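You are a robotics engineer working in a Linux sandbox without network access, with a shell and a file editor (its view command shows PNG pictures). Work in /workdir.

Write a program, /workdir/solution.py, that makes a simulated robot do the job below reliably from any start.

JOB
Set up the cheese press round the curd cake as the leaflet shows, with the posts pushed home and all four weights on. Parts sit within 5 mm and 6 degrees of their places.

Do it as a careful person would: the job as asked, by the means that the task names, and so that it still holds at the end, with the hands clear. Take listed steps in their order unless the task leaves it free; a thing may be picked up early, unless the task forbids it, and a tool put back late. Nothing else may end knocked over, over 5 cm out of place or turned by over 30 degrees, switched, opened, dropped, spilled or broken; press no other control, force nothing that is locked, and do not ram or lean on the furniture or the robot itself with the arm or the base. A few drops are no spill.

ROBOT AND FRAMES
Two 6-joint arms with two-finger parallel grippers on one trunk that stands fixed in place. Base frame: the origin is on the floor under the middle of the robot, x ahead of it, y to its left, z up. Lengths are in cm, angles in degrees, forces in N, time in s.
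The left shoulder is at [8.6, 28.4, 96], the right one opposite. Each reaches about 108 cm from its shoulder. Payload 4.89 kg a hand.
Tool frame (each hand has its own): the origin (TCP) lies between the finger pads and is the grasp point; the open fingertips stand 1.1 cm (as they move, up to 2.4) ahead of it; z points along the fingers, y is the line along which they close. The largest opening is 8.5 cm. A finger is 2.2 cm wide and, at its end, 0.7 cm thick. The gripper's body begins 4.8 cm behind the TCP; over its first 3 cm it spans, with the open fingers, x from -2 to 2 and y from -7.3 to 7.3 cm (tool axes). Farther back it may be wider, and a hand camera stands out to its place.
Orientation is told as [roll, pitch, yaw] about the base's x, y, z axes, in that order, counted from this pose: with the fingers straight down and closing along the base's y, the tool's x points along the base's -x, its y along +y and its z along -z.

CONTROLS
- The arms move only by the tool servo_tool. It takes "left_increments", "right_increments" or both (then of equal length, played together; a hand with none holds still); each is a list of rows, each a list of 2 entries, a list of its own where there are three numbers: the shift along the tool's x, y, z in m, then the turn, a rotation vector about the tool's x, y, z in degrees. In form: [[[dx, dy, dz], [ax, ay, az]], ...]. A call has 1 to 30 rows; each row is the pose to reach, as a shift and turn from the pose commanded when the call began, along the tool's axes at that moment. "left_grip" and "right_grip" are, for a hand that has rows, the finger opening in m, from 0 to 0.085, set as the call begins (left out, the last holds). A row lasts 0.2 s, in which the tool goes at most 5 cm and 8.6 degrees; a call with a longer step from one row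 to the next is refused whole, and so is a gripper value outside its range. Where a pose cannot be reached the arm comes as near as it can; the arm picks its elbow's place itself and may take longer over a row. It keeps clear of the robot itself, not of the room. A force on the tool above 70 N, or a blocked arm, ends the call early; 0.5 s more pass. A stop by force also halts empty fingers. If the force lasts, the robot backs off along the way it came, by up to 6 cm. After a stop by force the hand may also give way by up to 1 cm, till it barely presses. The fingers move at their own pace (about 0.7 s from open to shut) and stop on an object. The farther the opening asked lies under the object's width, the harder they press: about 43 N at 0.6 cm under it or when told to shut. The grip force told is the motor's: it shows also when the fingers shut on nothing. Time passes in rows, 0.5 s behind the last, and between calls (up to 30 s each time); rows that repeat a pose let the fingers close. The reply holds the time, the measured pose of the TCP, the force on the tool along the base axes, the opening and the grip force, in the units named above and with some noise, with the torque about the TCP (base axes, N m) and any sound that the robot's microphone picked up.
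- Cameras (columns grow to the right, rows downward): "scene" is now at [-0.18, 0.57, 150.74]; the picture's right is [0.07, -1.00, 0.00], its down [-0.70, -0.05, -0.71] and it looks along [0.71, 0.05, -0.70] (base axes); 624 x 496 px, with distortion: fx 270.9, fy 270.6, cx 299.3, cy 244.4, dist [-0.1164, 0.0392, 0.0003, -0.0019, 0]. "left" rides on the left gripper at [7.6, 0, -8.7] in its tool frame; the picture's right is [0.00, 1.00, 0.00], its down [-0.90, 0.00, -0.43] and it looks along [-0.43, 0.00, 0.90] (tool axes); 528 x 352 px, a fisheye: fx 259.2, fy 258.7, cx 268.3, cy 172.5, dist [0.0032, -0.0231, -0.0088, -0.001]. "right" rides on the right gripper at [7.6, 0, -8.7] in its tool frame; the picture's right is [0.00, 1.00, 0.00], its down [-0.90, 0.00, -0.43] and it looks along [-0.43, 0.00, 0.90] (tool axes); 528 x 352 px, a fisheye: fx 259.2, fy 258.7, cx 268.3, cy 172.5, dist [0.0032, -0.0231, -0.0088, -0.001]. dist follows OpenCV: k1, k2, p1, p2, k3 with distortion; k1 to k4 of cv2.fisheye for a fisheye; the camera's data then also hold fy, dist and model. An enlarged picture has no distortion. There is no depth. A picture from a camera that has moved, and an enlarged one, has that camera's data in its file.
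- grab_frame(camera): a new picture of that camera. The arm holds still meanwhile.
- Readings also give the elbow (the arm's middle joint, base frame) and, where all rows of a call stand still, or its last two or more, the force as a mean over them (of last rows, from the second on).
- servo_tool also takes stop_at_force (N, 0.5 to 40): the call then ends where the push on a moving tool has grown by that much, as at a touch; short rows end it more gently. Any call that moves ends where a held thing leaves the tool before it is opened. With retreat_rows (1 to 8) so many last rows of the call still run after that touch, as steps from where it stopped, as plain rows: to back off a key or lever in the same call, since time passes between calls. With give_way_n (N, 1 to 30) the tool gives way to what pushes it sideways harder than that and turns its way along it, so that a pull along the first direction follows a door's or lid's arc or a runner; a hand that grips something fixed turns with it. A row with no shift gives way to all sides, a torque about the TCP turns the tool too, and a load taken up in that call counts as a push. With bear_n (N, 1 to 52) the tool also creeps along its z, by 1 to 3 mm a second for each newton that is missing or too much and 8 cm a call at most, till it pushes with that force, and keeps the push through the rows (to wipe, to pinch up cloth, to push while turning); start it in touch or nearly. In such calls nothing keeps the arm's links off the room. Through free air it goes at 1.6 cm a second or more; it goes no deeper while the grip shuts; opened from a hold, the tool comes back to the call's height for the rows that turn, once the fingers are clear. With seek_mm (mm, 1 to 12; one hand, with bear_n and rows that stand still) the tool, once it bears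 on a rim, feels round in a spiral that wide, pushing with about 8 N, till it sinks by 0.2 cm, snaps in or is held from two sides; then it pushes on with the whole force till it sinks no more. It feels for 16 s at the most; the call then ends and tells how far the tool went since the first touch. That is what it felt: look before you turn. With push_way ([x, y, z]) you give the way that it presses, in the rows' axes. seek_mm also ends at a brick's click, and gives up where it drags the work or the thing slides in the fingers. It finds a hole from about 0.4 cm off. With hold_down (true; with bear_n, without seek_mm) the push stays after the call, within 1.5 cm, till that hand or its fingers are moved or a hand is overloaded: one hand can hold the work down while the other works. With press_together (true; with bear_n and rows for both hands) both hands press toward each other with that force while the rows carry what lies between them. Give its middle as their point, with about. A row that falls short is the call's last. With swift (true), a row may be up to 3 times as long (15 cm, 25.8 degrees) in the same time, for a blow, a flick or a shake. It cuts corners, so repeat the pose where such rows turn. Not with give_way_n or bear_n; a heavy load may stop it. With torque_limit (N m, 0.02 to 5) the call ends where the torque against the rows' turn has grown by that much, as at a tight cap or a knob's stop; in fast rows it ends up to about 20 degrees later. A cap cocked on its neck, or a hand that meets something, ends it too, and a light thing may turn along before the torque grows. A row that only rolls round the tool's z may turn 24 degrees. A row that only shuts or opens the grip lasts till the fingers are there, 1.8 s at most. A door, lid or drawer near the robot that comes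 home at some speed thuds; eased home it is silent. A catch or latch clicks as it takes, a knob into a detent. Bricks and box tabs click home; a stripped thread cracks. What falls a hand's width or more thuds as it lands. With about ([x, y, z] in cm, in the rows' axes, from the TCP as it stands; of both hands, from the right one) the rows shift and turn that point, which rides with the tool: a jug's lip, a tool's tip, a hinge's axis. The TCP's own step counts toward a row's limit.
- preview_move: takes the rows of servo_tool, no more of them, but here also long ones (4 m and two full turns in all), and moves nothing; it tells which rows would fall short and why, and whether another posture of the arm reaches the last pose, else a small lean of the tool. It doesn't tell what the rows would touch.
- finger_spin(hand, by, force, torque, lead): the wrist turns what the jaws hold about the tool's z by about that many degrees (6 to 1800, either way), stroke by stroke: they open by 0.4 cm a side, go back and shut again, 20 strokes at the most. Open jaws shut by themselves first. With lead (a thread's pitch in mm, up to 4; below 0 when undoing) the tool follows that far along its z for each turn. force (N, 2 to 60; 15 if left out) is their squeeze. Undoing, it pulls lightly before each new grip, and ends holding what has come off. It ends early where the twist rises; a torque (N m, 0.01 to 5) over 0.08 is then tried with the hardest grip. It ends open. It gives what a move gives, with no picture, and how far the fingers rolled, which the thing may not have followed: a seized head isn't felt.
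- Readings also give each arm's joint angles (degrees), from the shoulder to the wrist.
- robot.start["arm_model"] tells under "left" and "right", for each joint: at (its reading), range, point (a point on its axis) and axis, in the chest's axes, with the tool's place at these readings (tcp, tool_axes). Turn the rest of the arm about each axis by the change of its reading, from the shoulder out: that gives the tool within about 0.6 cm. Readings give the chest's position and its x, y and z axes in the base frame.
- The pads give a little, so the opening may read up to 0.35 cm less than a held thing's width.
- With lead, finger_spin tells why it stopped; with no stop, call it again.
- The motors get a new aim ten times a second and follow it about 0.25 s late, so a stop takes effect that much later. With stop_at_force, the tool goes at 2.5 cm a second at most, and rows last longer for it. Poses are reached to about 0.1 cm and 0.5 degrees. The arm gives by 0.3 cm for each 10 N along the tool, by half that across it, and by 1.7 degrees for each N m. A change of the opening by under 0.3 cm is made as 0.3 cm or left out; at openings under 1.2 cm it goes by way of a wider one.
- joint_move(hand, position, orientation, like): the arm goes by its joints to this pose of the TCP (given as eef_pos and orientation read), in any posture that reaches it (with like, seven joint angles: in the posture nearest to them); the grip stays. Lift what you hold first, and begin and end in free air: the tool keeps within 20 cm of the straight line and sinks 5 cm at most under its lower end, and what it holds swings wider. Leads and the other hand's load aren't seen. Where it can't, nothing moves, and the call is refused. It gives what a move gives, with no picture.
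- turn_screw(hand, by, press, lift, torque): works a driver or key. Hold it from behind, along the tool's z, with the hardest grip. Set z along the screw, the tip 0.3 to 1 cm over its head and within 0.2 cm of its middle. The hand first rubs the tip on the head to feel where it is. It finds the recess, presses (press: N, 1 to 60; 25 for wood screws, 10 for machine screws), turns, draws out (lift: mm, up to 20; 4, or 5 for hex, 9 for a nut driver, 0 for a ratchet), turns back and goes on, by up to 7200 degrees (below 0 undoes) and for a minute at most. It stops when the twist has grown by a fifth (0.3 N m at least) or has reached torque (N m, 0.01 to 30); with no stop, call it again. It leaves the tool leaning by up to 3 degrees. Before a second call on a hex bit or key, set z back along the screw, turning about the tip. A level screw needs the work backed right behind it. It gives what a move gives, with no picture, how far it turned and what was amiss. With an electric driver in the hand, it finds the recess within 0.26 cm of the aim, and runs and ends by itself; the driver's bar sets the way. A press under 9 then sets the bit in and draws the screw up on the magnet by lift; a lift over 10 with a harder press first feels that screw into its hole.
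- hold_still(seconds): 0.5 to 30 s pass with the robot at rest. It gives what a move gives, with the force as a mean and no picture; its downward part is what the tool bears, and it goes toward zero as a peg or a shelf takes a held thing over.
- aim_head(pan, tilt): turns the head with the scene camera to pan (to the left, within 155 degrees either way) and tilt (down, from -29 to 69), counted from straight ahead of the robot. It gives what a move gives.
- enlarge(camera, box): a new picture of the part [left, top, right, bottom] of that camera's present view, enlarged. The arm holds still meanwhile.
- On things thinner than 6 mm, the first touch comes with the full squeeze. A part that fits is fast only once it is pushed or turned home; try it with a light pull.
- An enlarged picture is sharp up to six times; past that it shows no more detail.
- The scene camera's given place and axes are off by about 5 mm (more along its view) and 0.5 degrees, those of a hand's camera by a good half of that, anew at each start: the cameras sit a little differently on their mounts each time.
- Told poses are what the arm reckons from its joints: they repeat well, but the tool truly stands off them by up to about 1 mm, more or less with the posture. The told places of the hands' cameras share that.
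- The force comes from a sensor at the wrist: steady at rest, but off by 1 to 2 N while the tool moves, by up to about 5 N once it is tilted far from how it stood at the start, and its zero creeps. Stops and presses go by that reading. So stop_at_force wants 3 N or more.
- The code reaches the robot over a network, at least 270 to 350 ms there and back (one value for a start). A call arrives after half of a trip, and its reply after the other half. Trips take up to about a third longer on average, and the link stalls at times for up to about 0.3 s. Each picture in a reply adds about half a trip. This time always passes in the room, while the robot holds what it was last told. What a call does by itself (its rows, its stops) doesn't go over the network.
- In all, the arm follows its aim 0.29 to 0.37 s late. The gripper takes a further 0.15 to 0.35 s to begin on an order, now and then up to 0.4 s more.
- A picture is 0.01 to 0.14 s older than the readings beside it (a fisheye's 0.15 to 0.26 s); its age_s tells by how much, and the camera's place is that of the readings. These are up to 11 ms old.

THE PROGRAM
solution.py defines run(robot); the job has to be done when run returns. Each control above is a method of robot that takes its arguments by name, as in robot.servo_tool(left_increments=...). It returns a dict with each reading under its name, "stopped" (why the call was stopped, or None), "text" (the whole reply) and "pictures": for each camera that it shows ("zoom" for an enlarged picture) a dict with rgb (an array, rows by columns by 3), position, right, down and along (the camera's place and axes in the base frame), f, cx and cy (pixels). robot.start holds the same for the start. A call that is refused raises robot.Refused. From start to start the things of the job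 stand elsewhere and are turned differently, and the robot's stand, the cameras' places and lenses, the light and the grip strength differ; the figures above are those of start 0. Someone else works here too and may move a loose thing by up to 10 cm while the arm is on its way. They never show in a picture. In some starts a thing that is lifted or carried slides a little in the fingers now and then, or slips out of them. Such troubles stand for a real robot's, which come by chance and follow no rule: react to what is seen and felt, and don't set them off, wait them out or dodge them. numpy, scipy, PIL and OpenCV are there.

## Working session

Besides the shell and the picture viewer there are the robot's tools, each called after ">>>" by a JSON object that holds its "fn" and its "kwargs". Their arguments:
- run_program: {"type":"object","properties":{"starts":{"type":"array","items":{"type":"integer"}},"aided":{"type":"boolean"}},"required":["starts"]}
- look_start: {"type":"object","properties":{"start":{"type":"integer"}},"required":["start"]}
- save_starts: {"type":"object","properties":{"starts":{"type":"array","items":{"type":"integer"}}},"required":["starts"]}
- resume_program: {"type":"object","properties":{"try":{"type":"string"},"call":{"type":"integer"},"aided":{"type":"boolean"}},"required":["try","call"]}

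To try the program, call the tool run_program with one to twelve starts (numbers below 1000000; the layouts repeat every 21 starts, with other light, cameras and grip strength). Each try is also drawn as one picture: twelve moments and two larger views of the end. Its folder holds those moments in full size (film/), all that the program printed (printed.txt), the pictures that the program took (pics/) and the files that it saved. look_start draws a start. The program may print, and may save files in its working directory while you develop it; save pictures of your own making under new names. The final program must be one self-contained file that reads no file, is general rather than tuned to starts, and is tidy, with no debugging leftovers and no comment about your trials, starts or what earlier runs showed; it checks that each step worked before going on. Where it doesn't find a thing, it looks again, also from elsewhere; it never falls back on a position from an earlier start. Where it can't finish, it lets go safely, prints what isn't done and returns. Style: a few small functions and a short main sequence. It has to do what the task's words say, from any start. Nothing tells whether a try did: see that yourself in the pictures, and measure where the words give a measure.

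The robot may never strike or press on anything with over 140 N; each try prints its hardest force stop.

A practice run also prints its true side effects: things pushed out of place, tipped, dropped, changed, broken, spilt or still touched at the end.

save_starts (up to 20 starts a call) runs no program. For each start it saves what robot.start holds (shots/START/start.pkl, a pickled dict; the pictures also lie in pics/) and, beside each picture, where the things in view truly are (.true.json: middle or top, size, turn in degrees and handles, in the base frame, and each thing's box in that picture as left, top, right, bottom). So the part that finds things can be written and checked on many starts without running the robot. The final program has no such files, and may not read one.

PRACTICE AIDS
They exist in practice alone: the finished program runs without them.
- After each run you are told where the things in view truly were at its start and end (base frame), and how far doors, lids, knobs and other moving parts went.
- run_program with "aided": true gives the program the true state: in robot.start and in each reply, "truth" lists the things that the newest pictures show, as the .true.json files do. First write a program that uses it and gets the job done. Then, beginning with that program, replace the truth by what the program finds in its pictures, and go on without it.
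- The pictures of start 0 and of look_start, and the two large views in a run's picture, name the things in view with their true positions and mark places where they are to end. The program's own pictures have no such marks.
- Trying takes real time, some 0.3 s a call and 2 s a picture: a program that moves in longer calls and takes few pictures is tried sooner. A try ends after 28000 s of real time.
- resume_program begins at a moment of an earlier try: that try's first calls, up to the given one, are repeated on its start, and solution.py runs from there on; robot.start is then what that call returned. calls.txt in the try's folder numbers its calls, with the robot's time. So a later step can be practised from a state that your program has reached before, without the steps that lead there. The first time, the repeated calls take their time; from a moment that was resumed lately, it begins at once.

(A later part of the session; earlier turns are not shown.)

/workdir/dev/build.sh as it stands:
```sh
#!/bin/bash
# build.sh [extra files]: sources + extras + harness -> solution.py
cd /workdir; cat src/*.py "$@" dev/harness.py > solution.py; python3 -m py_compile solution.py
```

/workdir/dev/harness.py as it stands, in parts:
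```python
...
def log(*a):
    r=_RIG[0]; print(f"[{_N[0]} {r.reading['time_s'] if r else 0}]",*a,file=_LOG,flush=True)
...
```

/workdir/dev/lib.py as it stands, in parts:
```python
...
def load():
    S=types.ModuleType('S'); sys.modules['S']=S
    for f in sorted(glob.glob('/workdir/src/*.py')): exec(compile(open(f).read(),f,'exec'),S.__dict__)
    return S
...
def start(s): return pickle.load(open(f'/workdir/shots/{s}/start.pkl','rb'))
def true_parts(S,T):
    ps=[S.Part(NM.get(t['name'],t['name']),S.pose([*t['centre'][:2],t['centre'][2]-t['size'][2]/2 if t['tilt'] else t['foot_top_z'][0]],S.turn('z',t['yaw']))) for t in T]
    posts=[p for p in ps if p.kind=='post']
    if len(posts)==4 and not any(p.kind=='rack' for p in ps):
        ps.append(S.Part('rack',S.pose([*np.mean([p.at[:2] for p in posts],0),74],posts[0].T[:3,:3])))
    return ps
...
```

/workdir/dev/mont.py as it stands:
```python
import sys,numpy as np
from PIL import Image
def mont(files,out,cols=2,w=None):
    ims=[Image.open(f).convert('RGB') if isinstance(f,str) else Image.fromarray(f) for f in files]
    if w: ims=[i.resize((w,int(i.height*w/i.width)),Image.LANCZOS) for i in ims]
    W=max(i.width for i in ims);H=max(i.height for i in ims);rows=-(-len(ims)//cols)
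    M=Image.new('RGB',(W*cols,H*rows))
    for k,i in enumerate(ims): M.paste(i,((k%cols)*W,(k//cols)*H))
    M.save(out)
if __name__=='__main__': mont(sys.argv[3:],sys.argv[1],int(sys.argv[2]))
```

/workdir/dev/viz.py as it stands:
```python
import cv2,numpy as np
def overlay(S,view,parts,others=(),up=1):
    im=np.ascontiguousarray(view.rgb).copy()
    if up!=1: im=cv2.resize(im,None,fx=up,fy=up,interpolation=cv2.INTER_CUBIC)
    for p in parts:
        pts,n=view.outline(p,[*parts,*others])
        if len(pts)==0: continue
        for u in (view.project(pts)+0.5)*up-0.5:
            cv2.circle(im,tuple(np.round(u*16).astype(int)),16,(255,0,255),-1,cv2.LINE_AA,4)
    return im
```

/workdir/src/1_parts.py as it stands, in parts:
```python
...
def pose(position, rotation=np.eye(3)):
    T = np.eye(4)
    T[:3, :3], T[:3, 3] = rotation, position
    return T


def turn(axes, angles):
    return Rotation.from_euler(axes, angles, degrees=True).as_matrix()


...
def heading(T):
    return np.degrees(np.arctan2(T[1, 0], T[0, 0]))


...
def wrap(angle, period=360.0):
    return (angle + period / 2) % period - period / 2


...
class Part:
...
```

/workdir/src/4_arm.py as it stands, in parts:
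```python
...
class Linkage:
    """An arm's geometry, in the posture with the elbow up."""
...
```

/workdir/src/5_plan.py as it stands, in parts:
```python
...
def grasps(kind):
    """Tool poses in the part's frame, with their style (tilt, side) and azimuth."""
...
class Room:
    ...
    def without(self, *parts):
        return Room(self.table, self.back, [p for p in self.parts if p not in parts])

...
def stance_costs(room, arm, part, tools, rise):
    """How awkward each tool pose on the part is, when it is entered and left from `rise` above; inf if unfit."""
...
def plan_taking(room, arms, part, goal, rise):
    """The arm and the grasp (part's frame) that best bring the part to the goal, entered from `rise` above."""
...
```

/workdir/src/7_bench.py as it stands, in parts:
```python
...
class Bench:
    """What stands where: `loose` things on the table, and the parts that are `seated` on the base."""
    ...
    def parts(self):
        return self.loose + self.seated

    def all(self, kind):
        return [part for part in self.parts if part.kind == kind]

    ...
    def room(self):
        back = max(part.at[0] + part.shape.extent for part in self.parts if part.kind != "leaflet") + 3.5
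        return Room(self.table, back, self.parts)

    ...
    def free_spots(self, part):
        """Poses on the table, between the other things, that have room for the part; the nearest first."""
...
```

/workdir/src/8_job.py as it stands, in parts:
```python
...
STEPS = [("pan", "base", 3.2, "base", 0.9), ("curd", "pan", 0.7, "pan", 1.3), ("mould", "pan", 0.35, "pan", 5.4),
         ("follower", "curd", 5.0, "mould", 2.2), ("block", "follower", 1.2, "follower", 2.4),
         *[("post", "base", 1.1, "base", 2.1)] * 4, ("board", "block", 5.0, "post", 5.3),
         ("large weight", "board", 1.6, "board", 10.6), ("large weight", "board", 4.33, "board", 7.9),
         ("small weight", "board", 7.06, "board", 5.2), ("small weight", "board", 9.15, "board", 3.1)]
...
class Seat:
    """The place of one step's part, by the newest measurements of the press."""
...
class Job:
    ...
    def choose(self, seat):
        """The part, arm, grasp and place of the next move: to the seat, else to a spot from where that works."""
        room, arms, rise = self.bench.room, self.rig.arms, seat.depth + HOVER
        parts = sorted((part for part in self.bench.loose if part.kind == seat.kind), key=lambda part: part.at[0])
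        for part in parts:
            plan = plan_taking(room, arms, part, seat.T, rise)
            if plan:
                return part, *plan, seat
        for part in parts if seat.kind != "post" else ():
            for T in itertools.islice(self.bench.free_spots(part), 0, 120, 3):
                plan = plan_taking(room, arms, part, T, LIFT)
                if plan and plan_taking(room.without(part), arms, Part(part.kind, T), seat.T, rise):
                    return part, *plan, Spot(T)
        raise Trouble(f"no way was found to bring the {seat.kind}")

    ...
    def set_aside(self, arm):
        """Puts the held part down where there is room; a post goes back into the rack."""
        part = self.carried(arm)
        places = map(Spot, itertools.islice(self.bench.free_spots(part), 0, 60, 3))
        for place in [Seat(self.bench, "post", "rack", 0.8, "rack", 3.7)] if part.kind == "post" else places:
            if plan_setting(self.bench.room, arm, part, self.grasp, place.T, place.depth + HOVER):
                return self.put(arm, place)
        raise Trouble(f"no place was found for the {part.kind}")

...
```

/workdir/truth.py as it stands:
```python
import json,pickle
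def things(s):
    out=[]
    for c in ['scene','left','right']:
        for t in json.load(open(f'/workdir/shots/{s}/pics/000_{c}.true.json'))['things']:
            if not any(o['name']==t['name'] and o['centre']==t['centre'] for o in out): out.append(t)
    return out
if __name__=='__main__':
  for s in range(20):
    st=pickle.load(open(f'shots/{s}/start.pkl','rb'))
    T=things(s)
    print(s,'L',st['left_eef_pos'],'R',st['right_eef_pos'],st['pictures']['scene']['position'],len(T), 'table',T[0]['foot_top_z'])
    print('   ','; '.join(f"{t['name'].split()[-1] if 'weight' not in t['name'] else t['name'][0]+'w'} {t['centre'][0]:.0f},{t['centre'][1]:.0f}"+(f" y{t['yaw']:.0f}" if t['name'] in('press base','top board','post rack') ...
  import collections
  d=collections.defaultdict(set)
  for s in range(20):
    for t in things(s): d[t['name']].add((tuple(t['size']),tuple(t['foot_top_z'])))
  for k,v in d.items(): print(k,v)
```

```bash
cd /workdir && cat > dev/x7.py <<'EOF'
from lib import *
import time
S=load(); S.log=lambda *a:None
s=5
st=start(s); parts=true_parts(S,things(s))
R=S.turn('y',-58); parts.append(S.Part('leaflet',S.pose(np.array([111,-8,74])+15.3*R[:,0],R)))
rig=types.SimpleNamespace(arms=[S.Linkage(st['arm_model'][h],np.array(st['chest position'])) for h in('left','right')])
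b=S.Bench(rig); b.loose=parts
for step in S.STEPS[:9]:
    seat=S.Seat(b,*step); p=[p for p in b.loose if p.kind==seat.kind][0]; p.T=seat.T; b.loose.remove(p); b.seated.append(p)
for p in b.loose: print(p.kind,p.at,round(S.heading(p.T)))
seat=S.Seat(b,*S.STEPS[9]); p=b.all('board')[0]
local,tilt,side,az=S.grasps('board'); room=b.room.without(p)
for a in rig.arms:
    for nm,T,r in (('take',p.T,7),('set',seat.T,7.3)):
        c=S.stance_costs(room,a,S.Part('board',T),T@local,r); ok=np.isfinite(c)
        print(nm,{int(t):[int(S.wrap(x+S.heading(T))) for x in az[ok&(tilt==t)]] for t in S.TILTS})
for T in list(b.free_spots(p))[:12]: print(T[:2,3],round(S.heading(T)),bool(S.plan_taking(b.room,rig.arms,p,T,7)),bool(S.plan_taking(room,rig.arms,S.Part('board',T),seat.T,7.3)))
EOF
python3 dev/x7.py
```

```text
base [86.1 -6.7 74. ] -88
board [ 93.8 -26.   74. ] 177
large weight [ 77.3 -29.8  74. ] -24
large weight [ 91.3 -47.8  74. ] -3
small weight [ 73.2 -15.2  74. ] 139
small weight [ 82.6 -40.4  74. ] 111
rack [86.03 37.88 74.  ] -113
leaflet [119.11  -8.    86.98] 0
take {15: [], 24: [], 32: [], 39: [], 46: [], 53: [], 60: []}
set {15: [], 24: [-70, -64, -58, -52, -46, -40, -34, -10, -4, 2, 8], 32: [-82, -76, -70, -64, -58, -52, -46, -40, -34, -10, -4, 2, 8, 14, 20], 39: [-88, -82, -76, -70, -64, -58, -52, -46, -40, -34, -10, -4, 2, 8, 14, 20, 26], 46: [-88, -82, -76, -70, -64, -58, -52, -46, -40, -34, -10, -4, 2, 8, 14, 20, 26, 32, -94], 53: [-88, -82, -76, -70, -64, -58, -52, -46, -40, -34, -10, -4, 2, 8, 14, 20, 26, 32, 38, -100, -94], 60: [-88, -82, -76, -70, -64, -58, -52, -46, -40, -10, -4, 2, 8, 14, 20, 26, 32, 38, -100, -94]}
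take {15: [-81, -75, -69, -63, -57, -51, -45, -39, -33, -27, -21, -15, -9, 15, 21, 27, 33, 39, 45, 51, 57, 63, 69, 75, 81, 87, 93, 99, 105], 24: [-81, -75, -69, -63, -57, -51, -45, -39, -33, -27, -21, -15, -9, 15, 21, 27, 33, 39, 45, 51, 57, 63, 69, 75, 81, 87, 93, 99], 32: [-81, -75, -69, -63, -57, -51, -45, -39, -33, -27, -21, -15, -9, 15, 21, 27, 33, 39, 45, 51, 57, 63, 69, 75, 81, 87, 93, 99], 39: [-63, -57, -51, -45, -39, -33, -27, -21, -15, -9, 15, 21, 27, 33, 39, 45, 51, 57, 63, 69, 75, 81, 87, 93, 99], 46: [-57, -33, -27, -21, -15, -9, 15, 21, 27, 33, 39, 45, 51, 57, 63, 69, 75, 81, 87, 93], 53: [-27, -21, -15, -9, 15, 21, 27, 33, 39, 45, 51, 57, 63, 69, 75, 81, 87, 93], 60: [-27, -21, -15, 15, 21, 27, 33, 39, 45, 51, 57, 63, 69, 75, 81, 87, 93]}
set {15: [-40, -34, -28, -22, -16, -10, -4, 2, 26, 32, 38, 44, 50, 56, 62, 68, 74, 80, 86], 24: [-52, -46, -40, -34, -28, -22, -16, -10, -4, 2, 26, 32, 38, 44, 50, 56, 62, 68, 74, 80, 86, 92, 98], 32: [-52, -46, -40, -34, -28, -22, -16, -10, -4, 2, 26, 32, 38, 44, 50, 56, 62, 68, 74, 80, 86, 92, 98], 39: [-58, -52, -46, -40, -34, -28, -22, -16, -10, -4, 2, 26, 32, 38, 44, 50, 56, 62, 68, 74, 80, 86, 92, 98, 104], 46: [-58, -52, -46, -40, -34, -28, -22, -16, -10, -4, 2, 26, 32, 38, 44, 50, 56, 62, 68, 74, 80, 86, 92, 98, 104], 53: [-58, -52, -46, -40, -34, -28, -22, -16, -10, -4, 2, 26, 32, 38, 44, 50, 56, 62, 68, 74, 80, 86, 92, 98, 104], 60: [-58, -52, -46, -40, -34, -28, -22, -16, -10, -4, 2, 32, 38, 44, 50, 56, 62, 68, 74, 80, 86, 92, 98, 104]}
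[ 94. -26.] 177 True False
[ 94. -30.] -138 True True
[ 94. -30.] 132 True True
[86. 14.] -93 False True
[86. 14.] 177 False True
[86. 18.] 132 False True
[86. 18.] -93 False True
[86. 18.] 177 False True
```

```bash
cd /workdir && sed -i 's/itertools.islice(self.bench.free_spots(part), 0, 120, 3)/itertools.islice(self.bench.free_spots(part), 40)/; s/itertools.islice(self.bench.free_spots(part), 0, 60, 3)/itertools.islice(self.bench.free_spots(part), 40)/' src/8_job.py && python3 dev/plantest.py 5 16 && dev/build.sh
```

```text
5 pa:R39 cu:L39 mo:R39 fo:R39 bl:R39 po:L39 po:L39 po:L39 po:L39 bo:R39RELAY[ 0. -4.] bo:R39 la:R39 la:R39 sm:R39 sm:R39 4
16 pa:R39 cu:L39 mo:L39 fo:R39 bl:R39 po:L39 po:L39 po:L39 po:L39 bo:R39RELAY[-4. -0.] bo:R39 la:R39 la:R39 sm:L39 sm:R39 5
```

>>> {"fn": "run_program", "kwargs": {"starts": [2,3,5,6], "aided": true}}

```text
start 2: the program ran to its end; ended at 1338 s after 645 calls; force stops 0; side effects: none; picture: runs/015_start2/film.png
truly, at the start (base frame, cm): press base middle [87.5, 3.9, 76.0], turned -102.0 degrees; whey pan middle [72.6, 21.6, 75.0], turned -94.0 degrees; curd cake middle [99.9, 24.4, 76.5], turned 12.0 degrees; cheese mould middle [67.8, 39.9, 77.7], turned -132.0 degrees; follower middle [71.1, 2.3, 75.8], turned 156.0 degrees; pusher block middle [75.3, -15.5, 76.5], turned 160.0 degrees; top board middle [91.9, -32.0, 80.1], turned 153.0 degrees; large weight middle [99.2, -13.8, 75.4], turned -161.0 degrees; large weight middle [68.7, -30.7, 75.4], turned 51.0 degrees; small weight middle [66.2, -13.7, 75.0], turned 153.0 degrees; small weight middle [85.5, -48.1, 75.0], turned 93.0 degrees; press post middle [87.8, 42.7, 84.4], turned -69.0 degrees; press post middle [93.4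, 44.9, 84.4], turned -69.0 degrees; press post middle [89.9, 37.1, 84.4], turned -69.0 degrees; press post middle [95.5, 39.3, 84.4], turned -69.0 degrees; post rack middle [91.7, 41.0, 76.2], turned -69.0 degrees
truly, at the end (base frame, cm): press base middle [87.5, 3.9, 76.0], turned -102.0 degrees; whey pan middle [87.5, 3.9, 78.2], turned -111.0 degrees; curd cake middle [87.6, 3.9, 80.4], turned 1.0 degrees; cheese mould middle [87.5, 3.9, 81.3], turned -156.0 degrees; follower middle [87.4, 3.9, 84.7], turned 162.0 degrees; pusher block middle [87.4, 3.9, 86.6], turned 166.0 degrees; top board middle [87.5, 3.9, 95.2], turned -102.0 degrees; large weight middle [87.5, 3.9, 94.8], turned -149.0 degrees; large weight middle [87.5, 4.0, 92.0], turned 85.0 degrees; small weight middle [87.5, 4.0, 97.2], turned 172.0 degrees; small weight middle [87.5, 4.0, 99.3], turned 129.0 degrees; press post middle [93.9, 9.3, 84.6], turned -91.0 degrees; press post middle [83.9, 11.4, 84.6], turned -89.0 degrees; press post middle [91.1, -3.6, 84.6], turned -96.0 degrees; press post middle [81.2, -1.5, 84.6], turned -93.0 degrees
large weight: the large weight is not where it was seen
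done

start 3: the program ran to its end; ended at 1415 s after 657 calls; force stops 0; side effects: none; picture: runs/015_start3/film.png
truly, at the start (base frame, cm): press base middle [86.7, 8.6, 76.0], turned -156.0 degrees; whey pan middle [65.8, 27.8, 75.0], turned 161.0 degrees; curd cake middle [78.3, 32.1, 76.5], turned 176.0 degrees; cheese mould middle [103.9, 54.3, 77.7], turned -108.0 degrees; follower middle [67.5, 2.8, 75.8], turned 83.0 degrees; pusher block middle [75.4, -8.8, 76.5], turned -142.0 degrees; top board middle [91.8, -17.7, 80.1], turned -108.0 degrees; large weight middle [75.7, -30.4, 75.4], turned -15.0 degrees; large weight middle [84.3, -33.9, 75.4], turned 75.0 degrees; small weight middle [77.2, -16.1, 75.0], turned 5.0 degrees; small weight middle [69.5, -42.1, 75.0], turned 145.0 degrees; press post middle [75.2, 49.3, 84.4], turned -102.0 degrees; press post middle [81.1, 48.1, 84.4], turned -102.0 degrees; press post middle [74.0, 43.4, 84.4], turned -102.0 degrees; press post middle [79.9, 42.2, 84.4], turned -102.0 degrees; post rack middle [77.5, 45.8, 76.2], turned -102.0 degrees
truly, at the end (base frame, cm): press base middle [86.7, 8.6, 76.0], turned -156.0 degrees; whey pan middle [86.6, 8.6, 78.2], turned 139.0 degrees; curd cake middle [86.7, 8.6, 80.4], turned 159.0 degrees; cheese mould middle [86.6, 8.6, 81.3], turned -128.0 degrees; follower middle [86.6, 8.6, 84.7], turned 108.0 degrees; pusher block middle [86.6, 8.6, 86.6], turned -129.0 degrees; top board middle [86.7, 8.6, 95.2], turned -156.0 degrees; large weight middle [86.7, 8.6, 92.0], turned 9.0 degrees; large weight middle [86.8, 8.6, 94.8], turned 103.0 degrees; small weight middle [86.7, 8.7, 99.3], turned 25.0 degrees; small weight middle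 [86.7, 8.6, 97.2], turned -176.0 degrees; press post middle [90.6, 16.0, 84.6], turned -132.0 degrees; press post middle [78.6, 10.6, 84.6], turned -131.0 degrees; press post middle [94.8, 6.7, 84.6], turned -128.0 degrees; press post middle [82.7, 1.3, 84.6], turned -132.0 degrees
small weight: the left arm did not get to its goal: stopped in row 7 (left hand): the held thing left the tool; the commanded pose is now the measured one
small weight: the right arm did not get to its goal: stopped in row 6 (right hand): the held thing left the tool; the commanded pose is now the measured one
done

start 5: the program ran to its end; ended at 1577 s after 757 calls; force stops 0; side effects: none; picture: runs/015_start5/film.png
truly, at the start (base frame, cm): press base middle [86.1, -6.7, 76.0], turned -88.0 degrees; whey pan middle [75.0, 13.1, 75.0], turned -85.0 degrees; curd cake middle [103.5, 11.6, 76.5], turned 19.0 degrees; cheese mould middle [71.3, 26.9, 77.7], turned -95.0 degrees; follower middle [71.1, -5.8, 75.8], turned -127.0 degrees; pusher block middle [100.0, -12.8, 76.5], turned -139.0 degrees; top board middle [93.8, -26.0, 80.1], turned 177.0 degrees; large weight middle [77.3, -29.8, 75.4], turned -24.0 degrees; large weight middle [91.3, -47.8, 75.4], turned -3.0 degrees; small weight middle [73.2, -15.2, 75.0], turned 139.0 degrees; small weight middle [82.6, -40.4, 75.0], turned 111.0 degrees; press post middle [84.4, 41.8, 84.4], turned -113.0 degrees; press post middle [90.0, 39.5, 84.4], turned -113.0 degrees; press post middle [82.1, 36.3, 84.4], turned -113.0 degrees; press post middle [87.6, 33.9, 84.4], turned -113.0 degrees
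truly, at the end (base frame, cm): press base middle [86.1, -6.7, 76.0], turned -88.0 degrees; whey pan middle [86.1, -6.7, 78.2], turned -103.0 degrees; curd cake middle [86.2, -6.7, 80.4], turned 12.0 degrees; cheese mould middle [86.1, -6.7, 81.3], turned -117.0 degrees; follower middle [86.2, -6.7, 84.7], turned -113.0 degrees; pusher block middle [86.3, -6.7, 86.6], turned -137.0 degrees; top board middle [86.1, -6.7, 95.2], turned -88.0 degrees; large weight middle [86.1, -6.7, 92.0], turned -5.0 degrees; large weight middle [86.1, -6.7, 94.8], turned 23.0 degrees; small weight middle [86.0, -6.7, 97.2], turned 141.0 degrees; small weight middle [86.2, -6.7, 99.3], turned 132.0 degrees; press post middle [90.9, 0.1, 84.6], turned -142.0 degrees; press post middle [80.7, -0.4, 84.6], turned -141.0 degrees; press post middle [91.5, -13.1, 84.6], turned -153.0 degrees; press post middle [81.3, -13.6, 84.6], turned -142.0 degrees
large weight: the large weight is not where it was seen
small weight: the small weight does not go down into its place
done

start 6: the program ran to its end; ended at 1380 s after 655 calls; force stops 0; side effects: none; picture: runs/015_start6/film.png
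truly, at the start (base frame, cm): press base middle [86.4, -7.8, 76.0], turned 95.0 degrees; whey pan middle [68.2, 0.4, 75.0], turned -25.0 degrees; curd cake middle [104.2, 7.5, 76.9], turned 108.0 degrees; cheese mould middle [75.8, 12.9, 77.7], turned -159.0 degrees; follower middle [68.1, 32.0, 75.8], turned -26.0 degrees; pusher block middle [66.3, -21.5, 76.5], turned -37.0 degrees; top board middle [82.0, -33.8, 80.1], turned -170.0 degrees; large weight middle [66.0, -31.5, 75.4], turned -166.0 degrees; large weight middle [68.3, -54.2, 75.4], turned 80.0 degrees; small weight middle [76.7, -57.5, 75.0], turned -167.0 degrees; small weight middle [85.7, -56.1, 75.0], turned 165.0 degrees; press post middle [85.6, 33.8, 84.4], turned -126.0 degrees; press post middle [90.4, 30.3, 84.4], turned -126.0 degrees; press post middle [82.0, 29.0, 84.4], turned -126.0 degrees; press post middle [86.9, 25.4, 84.4], turned -126.0 degrees
truly, at the end (base frame, cm): press base middle [86.4, -7.8, 76.0], turned 95.0 degrees; whey pan middle [86.5, -7.8, 78.2], turned -28.0 degrees; cheese mould middle [86.4, -7.8, 81.3], turned -171.0 degrees; follower middle [86.5, -7.8, 84.7], turned -33.0 degrees; pusher block middle [86.6, -7.9, 86.6], turned -31.0 degrees; top board middle [86.3, -7.8, 95.2], turned -85.0 degrees; large weight middle [86.4, -7.9, 92.0], turned -149.0 degrees; large weight middle [86.3, -7.9, 94.8], turned 115.0 degrees; small weight middle [86.4, -7.9, 97.2], turned -131.0 degrees; small weight middle [86.4, -7.9, 99.3], turned -160.0 degrees; press post middle [90.9, -0.7, 84.6], turned -151.0 degrees; press post middle [80.7, -1.6, 84.6], turned -151.0 degrees; press post middle [92.1, -13.9, 84.6], turned -150.0 degrees; press post middle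 [81.9, -14.8, 84.6], turned -151.0 degrees
curd: the curd does not sit in its place
done
```

```bash
cd /workdir && mkdir -p bak && cp -r src bak/src_015 && for s in 2 3 5 6; do echo == $s; grep -n "TROUBLE\|RELAY\|END" runs/015_start$s/log.txt | cut -c1-170; done; grep -v '   look' runs/015_start3/log.txt | grep -B4 -A3 TROUBLE | cut -c1-230
```

```text
== 2
615:[463 953.9] TROUBLE the large weight is not where it was seen
848:[645 1336.0] END cpu 127.55955570900001
== 3
757:[570 1239.3] TROUBLE the left arm did not get to its goal: stopped in row 7 (left hand): the held thing left the tool; the commanded pose is now the measured one
790:[597 1298.5] TROUBLE the right arm did not get to its goal: stopped in row 6 (right hand): the held thing left the tool; the commanded pose is now the measured one
865:[657 1412.6] END cpu 125.174071259
== 5
550:[414 902.6] STEP board right 39 RELAY
653:[494 1070.0] TROUBLE the large weight is not where it was seen
901:[682 1445.5] TROUBLE the small weight does not go down into its place
998:[757 1574.2] END cpu 122.58034656299999
== 6
160:[109 280.2] TROUBLE the curd does not sit in its place
872:[655 1377.0] END cpu 124.897253133
[567 1231.1] close_look small weight [ 0.05  0.02 -0.  ] small weight ev87 err[ 0.02  0.   -0.14] near []
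[568 1234.4]    . l 3 [76.95, -15.56, 76.53] [0.2, 38.9, 114.3] F [-0.16, 2.52, 2.66] gap 4.52 39.7 {'left_grip': 0.0388} 
[569 1237.2]    . l 9 [76.94, -15.6, 83.46] [0.2, 38.8, 114.3] F [-0.1, 2.5, -1.9] gap 4.52 39.9  
[570 1239.3]    . l 14 [80.48, -6.13, 93.26] [0.2, 39.1, 114.7] F [0.1, 2.1, 0.2] gap 3.89 0.1  ['heard: thud', 'stopped in row 7 (left hand): the held thing left the tool; the commanded pose is now the measured one']
[570 1239.3] TROUBLE the left arm did not get to its goal: stopped in row 7 (left hand): the held thing left the tool; the commanded pose is now the measured one
[576 1245.9]    . l 15 [55.68, 28.96, 108.14] [4.3, 11.9, 158.0] F [0.7, 0.5, 0.2] gap 3.89 0.1  
[577 1248.6]    . l 9 [44.12, 48.01, 112.1] [-0.2, -0.1, 167.8] F [0.8, 0.7, 0.1] gap 3.89 0.0  
[578 1251.0]    . l 3 [44.11, 48.01, 112.11] [-0.2, -0.1, 167.9] F [0.66, 0.46, 0.22] gap 8.53 0.0 {'left_grip': 0.085} 
--
[594 1293.1]    . r 18 [78.6, -11.14, 76.53] [-0.1, 38.7, -137.9] F [1.4, 0.4, -0.8] gap 6.32 0.1 {'stop_at_force': 6} 
[595 1293.1] close_look small weight [0.06 0.   0.01] small weight ev87 err[ 0.05  0.02 -0.14] near [('bas', 63, 71)]
[596 1296.5]    . r 3 [78.59, -11.14, 76.53] [-0.1, 38.7, -137.9] F [1.53, 0.37, -0.7] gap 4.61 40.1 {'right_grip': 0.0388} 
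[597 1298.5]    . r 9 [78.6, -11.11, 82.08] [0.0, 38.8, -137.9] F [1.3, 0.2, -0.9] gap 3.57 0.1  ['stopped in row 6 (right hand): the held thing left the tool; the commanded pose is now the measured one']
[597 1298.5] TROUBLE the right arm did not get to its goal: stopped in row 6 (right hand): the held thing left the tool; the commanded pose is now the measured one
[603 1302.5]    . l 3 [44.05, 48.02, 111.96] [0.0, -45.1, -43.0] F [-0.34, 2.59, 0.64] gap 8.53 0.1 {'left_grip': 0.085} 
[604 1307.0]    . r 18 [43.96, -48.01, 112.02] [0.0, 0.2, 179.9] F [0.0, -0.3, 0.5] gap 3.89 0.1  
[605 1309.7]    . r 3 [43.97, -48.0, 112.02] [0.0, 0.2, 179.5] F [0.22, -0.23, 0.66] gap 8.47 0.0 {'right_grip': 0.085} 
```

View /workdir/runs/015_start3/film.png

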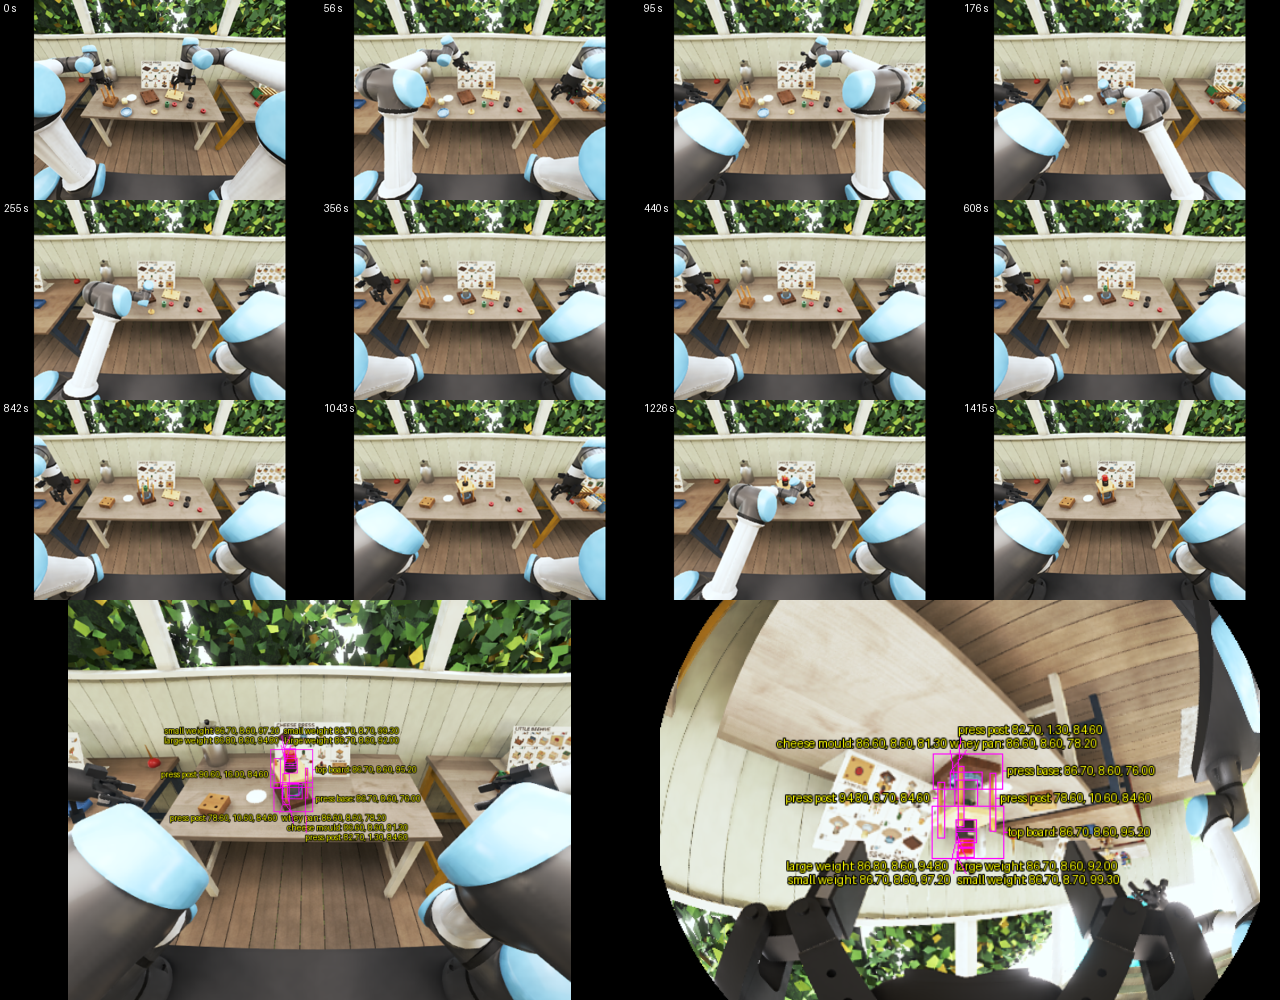

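```bash
cd /workdir && awk '/STEP small/{c++} c==2' runs/015_start5/log.txt | grep -v '   look' | head -62 | cut -c1-215 | sed 's/the force on the tool changed.*//' | tail -54
```

```text
[635 1380.4]    . r 3 [82.13, -40.16, 76.55] [0.1, 39.1, 144.2] F [2.11, 2.18, -0.68] gap 4.61 30.0 {'right_grip': 0.0388} 
[636 1383.1]    . r 9 [82.2, -40.14, 83.55] [0.1, 39.1, 144.2] F [2.0, 1.9, -3.8] gap 4.61 29.9  
[637 1387.2]    . r 15 [85.15, -12.19, 105.01] [0.0, 39.0, 147.0] F [2.2, 1.8, -3.9] gap 4.61 29.9  
[638 1389.1]    . r 5 [85.65, -6.42, 105.9] [0.3, 39.2, 164.7] F [2.1, 0.3, -4.6] gap 4.61 29.4  
[641 1389.1] press small weight [-0.01  0.09  0.  ] lean [ 1.44 -2.25] [(0.96, 91), (0.94, 96)] small weight ev89 err[-0.14  0.08 -0.05] guide [array([-0.02,  0.01,  0.01])] base 0.94
[641 1389.1] off [0.01 0.1  1.2 ] 2.6753279614340832
[642 1392.4]    . r 2 [85.59, -6.41, 104.65] [2.7, 41.1, 166.4] F [1.9, 0.7, -3.7] gap 4.61 29.6  
[645 1392.4] press small weight [-0.01  0.   -0.05] lean [ 1.21 -1.85] [(0.93, 89), (0.93, 91)] small weight ev90 err[-0.05 -0.   -0.13] guide [array([-0.01,  0.  ,  0.01])] base 0.94
[645 1392.4] off [ 0.02  0.01 -0.09] 2.2115638106772475
[646 1395.8]    . r 2 [85.52, -6.33, 104.74] [4.6, 42.6, 167.7] F [2.4, 0.9, -4.3] gap 4.61 30.1  
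[649 1395.8] press small weight [-0.06  0.08 -0.03] lean [ 0.91 -0.79] [(0.87, 86), (0.93, 90)] small weight ev90 err[-0.13  0.09 -0.15] guide [array([ 0., -0.,  0.])] base 0.94
[649 1395.8] off [-0.06  0.09 -0.01] 1.2093356523300949
[650 1399.2]    . r 2 [85.53, -6.46, 104.73] [5.6, 43.7, 168.3] F [2.0, 0.9, -4.0] gap 4.61 30.3  
[653 1399.2] press small weight [ 0.06  0.04 -0.  ] lean [-0.66 -0.83] [(0.85, 82), (0.9, 90)] small weight ev85 err[-0.04  0.05 -0.15] guide [array([ 0.  ,  0.  , -0.01])] base 0.94
[653 1399.2] off [ 0.05 -0.04 -0.01] 1.060838559737822
[654 1402.6]    . r 2 [85.54, -6.34, 104.76] [6.4, 43.2, 168.9] F [1.8, 0.7, -4.0] gap 4.61 29.9  
[655 1408.4]    . r 28 [85.53, -6.33, 101.59] [6.3, 43.1, 168.8] F [1.8, 1.3, -3.4] gap 4.61 29.9 {'stop_at_force': 4} ["stopped in row 25 (right hand): 
[655 1408.4] lowered [0.02 0.07 0.74]
[656 1410.3]    . r 5 [85.52, -6.35, 104.78] [6.4, 43.3, 168.9] F [2.0, 1.4, -4.8] gap 4.61 29.9  
[659 1410.3] press small weight [-0.03  0.04 -0.  ] lean [-0.09 -1.08] [(0.84, 80), (0.95, 88)] small weight ev87 err[-0.1   0.08 -0.11] guide [array([ 0.  , -0.01,  0.  ])] base 0.94
[659 1410.3] off [-0.02  0.09  0.03] 1.0922287020811359
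[660 1413.8]    . r 2 [85.47, -6.32, 104.75] [8.2, 43.5, 169.8] F [2.3, 1.2, -4.1] gap 4.61 29.9  
[661 1415.2]    . r 2 [85.64, -6.41, 104.73] [7.7, 43.3, 169.8] F [2.2, 1.4, -4.1] gap 4.61 29.8  
[662 1416.6]    . r 2 [85.53, -6.45, 104.78] [7.7, 43.3, 169.8] F [2.2, 1.4, -4.1] gap 4.61 29.8  
[665 1416.6] press small weight [ 0.01 -0.05  0.  ] lean [0.13 0.77] [(0.88, 81), (0.9, 90)] small weight ev86 err[-0.08  0.12 -0.1 ] guide [array([ 0.01, -0.01,  0.  ])] base 0.94
[665 1416.6] off [-0.01 -0.09  0.03] 0.7888801690031662
[666 1420.1]    . r 2 [85.54, -6.37, 104.68] [7.1, 43.2, 169.3] F [2.1, 1.2, -4.0] gap 4.61 29.4  
[669 1420.1] press small weight [ 0.03 -0.03  0.03] lean [0.2  0.52] [(0.89, 80), (0.92, 90)] small weight ev84 err[-0.05  0.09 -0.08] guide [array([-0.01,  0.01,  0.  ])] base 0.94
[669 1420.1] off [ 0.03 -0.03 -0.04] 0.5622157004457597
[670 1427.8]    . r 27 [85.51, -6.33, 101.61] [6.9, 43.1, 169.2] F [2.0, 1.1, -3.5] gap 4.61 30.1 {'stop_at_force': 4} ["stopped in row 24 (right hand): 
[670 1427.8] lowered [-0.    0.02  0.79]
[671 1429.8]    . r 5 [85.53, -6.32, 104.82] [7.1, 43.2, 169.3] F [2.3, 1.3, -4.7] gap 4.61 29.7  
[674 1429.8] press small weight [-0.04  0.04 -0.03] lean [ 0.41 -0.27] [(0.84, 80), (0.87, 89)] small weight ev89 err[-0.09  0.17 -0.07] guide [array([ 0.02, -0.01, -0.  ])] base 0.94
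[674 1429.8] off [-0.04  0.09  0.07] 0.4868360746856279
[675 1433.3]    . r 2 [85.55, -6.34, 104.74] [6.9, 43.6, 168.7] F [2.4, 1.3, -4.2] gap 4.61 29.8  
[676 1434.6]    . r 2 [85.55, -6.44, 104.67] [7.6, 43.7, 169.7] F [2.4, 1.1, -4.2] gap 4.61 30.8  
[677 1436.0]    . r 2 [85.57, -6.46, 104.81] [7.6, 43.7, 169.7] F [2.4, 1.2, -4.5] gap 4.61 29.9  
[680 1436.0] press small weight [ 0.    0.02 -0.  ] lean [0.2  0.22] [(0.85, 80), (0.86, 90)] small weight ev84 err[-0.13  0.14 -0.08] guide [array([-0., -0., -0.])] base 0.94
[680 1436.0] off [ 0.02 -0.05  0.06] 0.309696213635618
[681 1443.6]    . r 28 [85.55, -6.31, 101.82] [7.5, 43.6, 169.6] F [2.1, 1.5, -3.7] gap 4.61 30.4 {'stop_at_force': 4} ["stopped in row 23 (right hand): 
[681 1443.6] lowered [-0.    0.11  0.97]
[682 1445.5]    . r 5 [85.54, -6.4, 104.76] [7.6, 43.7, 169.7] F [1.9, 1.7, -4.4] gap 4.61 29.5  
[682 1445.5] TROUBLE the small weight does not go down into its place
[688 1449.5]    . l 3 [44.0, 48.05, 112.03] [-0.2, -45.0, -52.3] F [1.0, -0.95, 1.73] gap 8.52 0.0 {'left_grip': 0.085} 
[689 1451.9]    . r 5 [80.51, -0.01, 105.37] [7.5, 43.7, 176.2] F [2.6, 0.5, -4.3] gap 4.61 29.8  
[690 1453.8]    . r 5 [81.01, 4.72, 99.75] [7.2, 44.1, 163.8] F [2.1, 1.3, -4.0] gap 4.61 29.9  
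[691 1457.0]    . r 11 [81.37, 10.1, 79.09] [7.2, 43.7, -178.5] F [2.1, 0.2, -4.0] gap 4.61 30.1  
[694 1457.0] press small weight [ 0.09 -0.06  0.08] lean [-1.23  1.46] [(1.0, 34), (0.97, 90)] small weight ev87 err[-0.04  0.12 -0.02] guide [] base 0.91
[694 1457.0] off [ 0.11 -0.01  1.28] 1.9103392983270118
[695 1460.2]    . r 2 [81.29, 10.04, 77.79] [5.0, 42.7, 180.0] F [1.8, 0.0, -3.8] gap 4.61 29.6  
[698 1460.2] press small weight [ 0.05 -0.03  0.02] lean [-0.96  1.17] [(1.0, 35), (0.96, 93)] small weight ev86 err[-0.02  0.09 -0.01] guide [] base 0.91
[698 1460.2] off [ 0.03 -0.03 -0.01] 1.5169828932477665
[699 1463.4]    . r 2 [81.31, 10.04, 77.84] [3.5, 41.5, 179.0] F [1.7, -0.1, -4.2] gap 4.61 29.7  
[702 1463.4] press small weight [ 0.06 -0.07  0.02] lean [-1.46  1.72] [(1.0, 43), (0.99, 97)] small weight ev90 err[ 0.    0.08 -0.06] guide [] base 0.93
```

```bash
cd /workdir && awk '/STEP curd/{c++} c>=1' runs/015_start6/log.txt | grep -v '   look' | head -62 | cut -c1-215 | sed 's/the force on the tool changed.*//' | grep -v "gap 8\.[45]"
```

```text
[72 217.0] STEP curd left 53 
[74 226.9]    . l 3 [44.02, 48.0, 111.96] [-0.2, -0.1, -137.6] F [-0.15, 0.33, 0.34] gap 7.32 0.1 {'left_grip': 0.073} 
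[75 232.6]    . l 23 [103.95, 7.28, 85.68] [-5.7, 45.0, -178.4] F [0.0, 1.5, 2.9] gap 7.32 0.0  
[76 232.6] close_look curd [-0.15  0.02  0.03] curd ev85 err[-0.01 -0.   -0.02] near []
[77 234.6]    . l 2 [103.78, 7.42, 85.27] [-5.8, 43.5, -178.5] F [0.6, 1.5, 3.1] gap 7.32 0.0  
[78 239.2]    . l 18 [103.84, 7.38, 78.28] [-5.8, 43.5, -178.5] F [0.2, 0.2, 3.0] gap 7.32 0.1 {'stop_at_force': 6} 
[79 239.2] close_look curd [0.08 0.06 0.  ] curd ev76 err[ 0.04  0.03 -0.01] near []
[80 241.1]    . l 2 [103.83, 7.37, 78.27] [-5.7, 44.0, -178.5] F [0.1, 1.0, 2.8] gap 7.32 0.1  
[81 243.1]    . l 3 [103.82, 7.37, 78.27] [-6.4, 44.0, -179.0] F [0.32, 0.65, 3.22] gap 5.92 0.2 {'left_grip': np.float64(0.059)} 
[82 244.7]    . l 3 [103.82, 7.37, 78.27] [-6.4, 44.0, -179.0] F [0.36, 0.6, 3.34] gap 5.64 0.1 {'left_grip': np.float64(0.05569999999999999)} 
[83 246.3]    . l 3 [103.82, 7.37, 78.29] [-6.5, 44.0, -179.0] F [0.3, 0.73, 3.69] gap 5.28 0.7 {'left_grip': np.float64(0.052399999999999995)} 
[84 248.3]    . l 3 [103.81, 7.37, 78.31] [-6.5, 44.0, -179.0] F [0.35, 0.74, 3.93] gap 4.92 1.6 {'left_grip': np.float64(0.04909999999999999)} 
[85 250.3]    . l 3 [103.81, 7.37, 78.33] [-6.5, 44.0, -179.0] F [0.45, 0.54, 3.96] gap 4.68 4.3 {'left_grip': np.float64(0.045799999999999993)} 
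[86 253.1]    . l 9 [103.84, 7.37, 85.34] [-6.5, 44.0, -179.0] F [0.3, 0.3, 1.4] gap 4.64 3.8  
[87 256.4]    . l 11 [85.87, -7.92, 84.97] [1.5, 53.1, -173.6] F [-0.1, 1.3, 1.6] gap 4.64 4.0  
[90 256.4] press curd [ 0.17 -0.13 -0.15] lean [-0.65  0.76] [(0.96, 55), (0.98, 44)] curd ev87 err[ 0.1  -0.01 -0.06] guide [array([-0.02, -0.01,  0.02])] base 0.95
[90 256.4] off [ 0.17 -0.13  1.06] 1.0068527642509402
[91 259.9]    . l 2 [85.69, -7.82, 83.92] [-0.3, 52.7, -175.0] F [0.0, 0.0, 2.1] gap 4.64 4.5  
[94 259.9] press curd [ 0.29  0.29 -0.17] lean [-0.28 -3.5 ] [(0.85, 75), (0.96, 46)] curd ev89 err[ 0.29  0.07 -0.19] guide [array([-0.01, -0.01,  0.  ])] base 0.95
[94 259.9] off [ 0.26  0.34 -0.17] 3.5157089256602285
[95 263.6]    . l 2 [85.48, -7.91, 84.06] [5.2, 51.8, -171.0] F [-0.8, 0.2, 1.5] gap 4.64 4.0  
[98 263.6] press curd [0.09 0.08 0.11] lean [-0.76 -0.94] [(0.82, 76), (0.74, 46)] curd ev81 err[ 0.41  0.11 -0.16] guide [array([ 0.01,  0.01, -0.01])] base 0.96
[98 263.6] off [0.08 0.06 0.06] 1.2240131788297983
[99 267.4]    . l 2 [85.53, -7.88, 84.07] [6.4, 50.8, -170.0] F [-0.1, 1.0, 2.0] gap 4.64 4.2  
[100 268.8]    . l 2 [85.4, -7.96, 84.01] [6.3, 50.8, -170.1] F [0.0, 0.4, 1.2] gap 4.64 4.0  
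[103 268.8] press curd [ 0.01  0.03 -0.07] lean [-0.29 -0.21] [(0.84, 75), (0.83, 46)] curd ev83 err[ 0.4   0.16 -0.19] guide [array([ 0.  , -0.01, -0.  ])] base 0.96
[103 268.8] off [-0.05 -0.01 -0.07] 0.38584326930269147
[104 275.4]    . l 15 [85.37, -7.92, 81.94] [6.3, 50.9, -170.1] F [-0.2, -0.2, 4.1] gap 4.68 4.3 {'stop_at_force': 4} ["stopped in row 15 (left hand): 
[104 275.4] lowered [-0.07  0.03 -0.04]
[105 277.4]    . l 3 [85.37, -7.91, 81.94] [6.3, 50.8, -170.1] F [-0.23, -0.04, 3.64] gap 6.64 0.0 {'left_grip': 0.066} 
[106 280.2]    . l 9 [85.38, -7.92, 88.92] [6.3, 50.9, -170.1] F [0.0, 1.2, 2.0] gap 6.64 0.1  
[109 280.2] press curd [-0.43 -0.2   0.08] lean [0.15 0.48] [(1.0, 64), (1.0, 77)] curd ev90 err[-0.03 -0.06  0.02] guide [array([ 0.01,  0.01, -0.  ])] base 0.95
[109 280.2] SEATED curd [-0.51 -0.18  0.04] 0.5 0.9
[109 280.2] TROUBLE the curd does not sit in its place
[115 290.3]    . l 22 [43.71, 47.95, 111.72] [0.2, -0.1, -124.0] F [0.3, 0.9, 0.3] gap 6.64 0.1  
[124 299.8] stock [('bas', 96), ('rac', 97), ('boa', 96), ('blo', 97), ('sma', 93), ('sma', 92), ('mou', 92), ('lar', 92), ('lar', 94), ('fol', 95), ('lea', 78), ('pos', 90), ('pos', 91), ('pos', 91), ('pos', 89), (
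[124 299.8] STEP curd left 39 
[126 309.3]    . l 3 [43.99, 47.92, 111.99] [0.0, -0.1, -122.5] F [0.18, 0.28, 0.33] gap 7.32 0.0 {'left_grip': 0.073} 
[127 314.7]    . l 22 [85.56, -7.95, 88.79] [0.5, 38.9, -174.5] F [-0.4, 0.7, 2.6] gap 7.32 0.0  
[128 314.7] close_look curd [-0.07  0.09  0.01] curd ev81 err[-0.04 -0.04  0.  ] near []
[129 316.8]    . l 2 [85.46, -7.94, 89.01] [0.5, 38.9, -174.5] F [0.2, 0.4, 2.7] gap 7.32 0.1  
[130 318.1]    . l 2 [85.48, -7.94, 88.91] [1.1, 38.4, -174.1] F [0.2, 0.7, 2.8] gap 7.32 0.0  
[131 322.8]    . l 18 [85.46, -8.02, 81.93] [1.1, 38.4, -174.1] F [-0.1, 0.8, 2.6] gap 7.32 0.1 {'stop_at_force': 6} 
[132 322.8] close_look curd [-0.04  0.01  0.02] curd ev81 err[-0.07 -0.02  0.02] near []
[133 325.4]    . l 3 [85.49, -8.02, 81.87] [1.1, 38.4, -174.5] F [0.05, 0.71, 3.08] gap 5.92 0.1 {'left_grip': np.float64(0.059)} 
[134 327.1]    . l 3 [85.49, -8.02, 81.87] [1.0, 38.4, -174.5] F [0.09, 0.71, 3.14] gap 5.64 0.1 {'left_grip': np.float64(0.05569999999999999)} 
[135 328.7]    . l 3 [85.49, -8.02, 81.89] [1.0, 38.4, -174.5] F [0.03, 0.95, 3.31] gap 5.28 1.0 {'left_grip': np.float64(0.052399999999999995)} 
[136 330.7]    . l 3 [85.48, -8.02, 81.91] [1.0, 38.4, -174.5] F [-0.08, 0.92, 3.55] gap 4.92 1.9 {'left_grip': np.float64(0.04909999999999999)} 
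[137 332.5]    . l 3 [85.47, -8.02, 81.92] [1.0, 38.4, -174.5] F [-0.12, 0.91, 3.4] gap 4.68 4.1 {'left_grip': np.float64(0.045799999999999993)} 
[138 335.3]    . l 9 [85.48, -8.01, 88.89] [1.0, 38.4, -174.5] F [0.2, 0.6, 1.2] gap 4.68 3.7  
[139 336.9]    . l 3 [86.04, -7.94, 85.19] [0.4, 38.9, -174.4] F [0.2, -0.2, 0.9] gap 4.68 3.5  
[142 336.9] press curd [ 0.11 -0.24 -0.11] lean [0.37 0.87] [(0.96, 54), (1.0, 54)] curd ev86 err[-0.01 -0.06 -0.01] guide [array([ 0., -0.,  0.])] base 0.96
[142 336.9] off [ 0.1  -0.19  1.12] 0.9435436041069637
[143 340.5]    . l 2 [85.91, -7.84, 84.1] [-0.8, 39.5, -175.1] F [0.1, -0.1, 1.5] gap 4.68 4.2  
[146 340.5] press curd [-0.03 -0.04 -0.01] lean [0.29 0.39] [(0.96, 54), (1.0, 52)] curd ev87 err[-0.03 -0.05 -0.  ] guide [array([ 0., -0., -0.])] base 0.95
[146 340.5] off [-0.02 -0.05  0.02] 0.4865214340112906
```

```bash
cd /workdir && cat > dev/first.py <<'EOF'
import sys,re,glob
# first in-hand measurement of each move: shift and lean, and number of line-up rounds
for d in sys.argv[1:]:
    out=[];first=False
    for l in open(d+'/log.txt'):
        if ' STEP ' in l: first=True; out.append([l.split('STEP ')[1][:3],'',0])
        m=re.search(r'press ([a-z ]+) \[(.*?)\] lean \[(.*?)\]',l)
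        if m and first:
            first=False; s=[float(x) for x in m[2].split()]; le=[float(x) for x in m[3].split()]
            out[-1][1]=f"{(s[0]**2+s[1]**2)**.5:.1f},{s[2]:.1f},{(le[0]**2+le[1]**2)**.5:.0f}°"
        if '] off [' in l: out[-1][2]+=1
    print(d[5:],' '.join(f"{a}:{b}x{c}" for a,b,c in out))
EOF
python3 dev/first.py runs/015*; grep "look" runs/015_start5/log.txt | grep -E "^\[(639|640|641|651|652|653) "; grep "look" runs/015_start6/log.txt | grep -E "^\[(88|89|90|92|93|94) "
```

```text
015_start2 pan:0.2,0.2,2°x2 cur:0.2,-0.2,1°x4 mou:0.2,0.0,1°x2 fol:0.0,-0.0,0°x2 blo:0.1,0.1,0°x2 pos:0.2,-0.0,1°x2 pos:0.3,-0.1,0°x3 pos:0.2,-0.1,0°x4 pos:0.4,-0.1,0°x3 boa:0.1,0.0,0°x2 lar:x0 lar:0.2,0.0,1°x2 lar:0.1,0.1,1°x2 sma:0.1,0.0,1°x4 sma:0.1,0.1,1°x2
015_start3 pan:0.1,0.2,3°x2 cur:0.1,-0.3,1°x3 mou:0.0,0.1,1°x2 fol:0.0,-0.0,0°x2 blo:0.1,0.0,0°x4 pos:0.1,-0.0,1°x3 pos:0.1,-0.0,0°x4 pos:0.1,-0.1,0°x2 pos:0.1,0.0,0°x3 boa:0.0,-0.0,0°x2 lar:0.1,0.1,1°x2 lar:0.1,0.0,2°x2 sma:0.1,0.0,1°x2 sma:x0 sma:x0 sma:0.2,0.1,2°x3
015_start5 pan:0.3,0.1,0°x2 cur:0.1,-0.2,1°x4 mou:0.1,0.1,1°x2 fol:0.1,0.0,1°x2 blo:0.2,0.2,1°x3 pos:0.1,-0.0,1°x2 pos:0.1,-0.0,1°x2 pos:0.2,-0.1,0°x2 pos:0.1,-0.0,0°x4 boa:0.2,-0.1,1°x2 boa:0.1,0.0,0°x2 lar:x0 lar:0.2,0.1,1°x2 lar:0.1,0.1,1°x2 sma:0.1,0.1,1°x2 sma:0.1,0.0,3°x13 sma:0.1,0.2,1°x2
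015_start6 pan:0.3,0.2,2°x2 cur:0.2,-0.1,1°x4 cur:0.3,-0.1,1°x2 mou:0.1,0.1,0°x3 fol:0.1,-0.0,1°x2 blo:0.1,0.1,1°x2 pos:0.1,-0.1,0°x2 pos:0.1,-0.0,0°x2 pos:0.1,-0.1,0°x2 pos:0.1,-0.1,0°x4 boa:0.0,0.0,0°x4 lar:0.1,0.1,1°x2 lar:0.1,0.1,1°x2 sma:0.1,0.0,1°x4 sma:0.2,-0.0,5°x5
[639 1389.1]    look 261 left measure<line_up 1006
[640 1389.1]    look 262 right measure<line_up 185
[641 1389.1]    look 263 scene measure<line_up 1258
[651 1399.2]    look 270 left measure<line_up 1031
[652 1399.2]    look 271 right measure<line_up 186
[653 1399.2]    look 272 scene measure<line_up 1295
[88 256.4]    look 29 left measure<line_up 158
[89 256.4]    look 30 right measure<line_up 1246
[90 256.4]    look 31 scene measure<line_up 1884
[92 259.9]    look 32 left measure<line_up 156
[93 259.9]    look 33 right measure<line_up 1258
[94 259.9]    look 34 scene measure<line_up 1874
```

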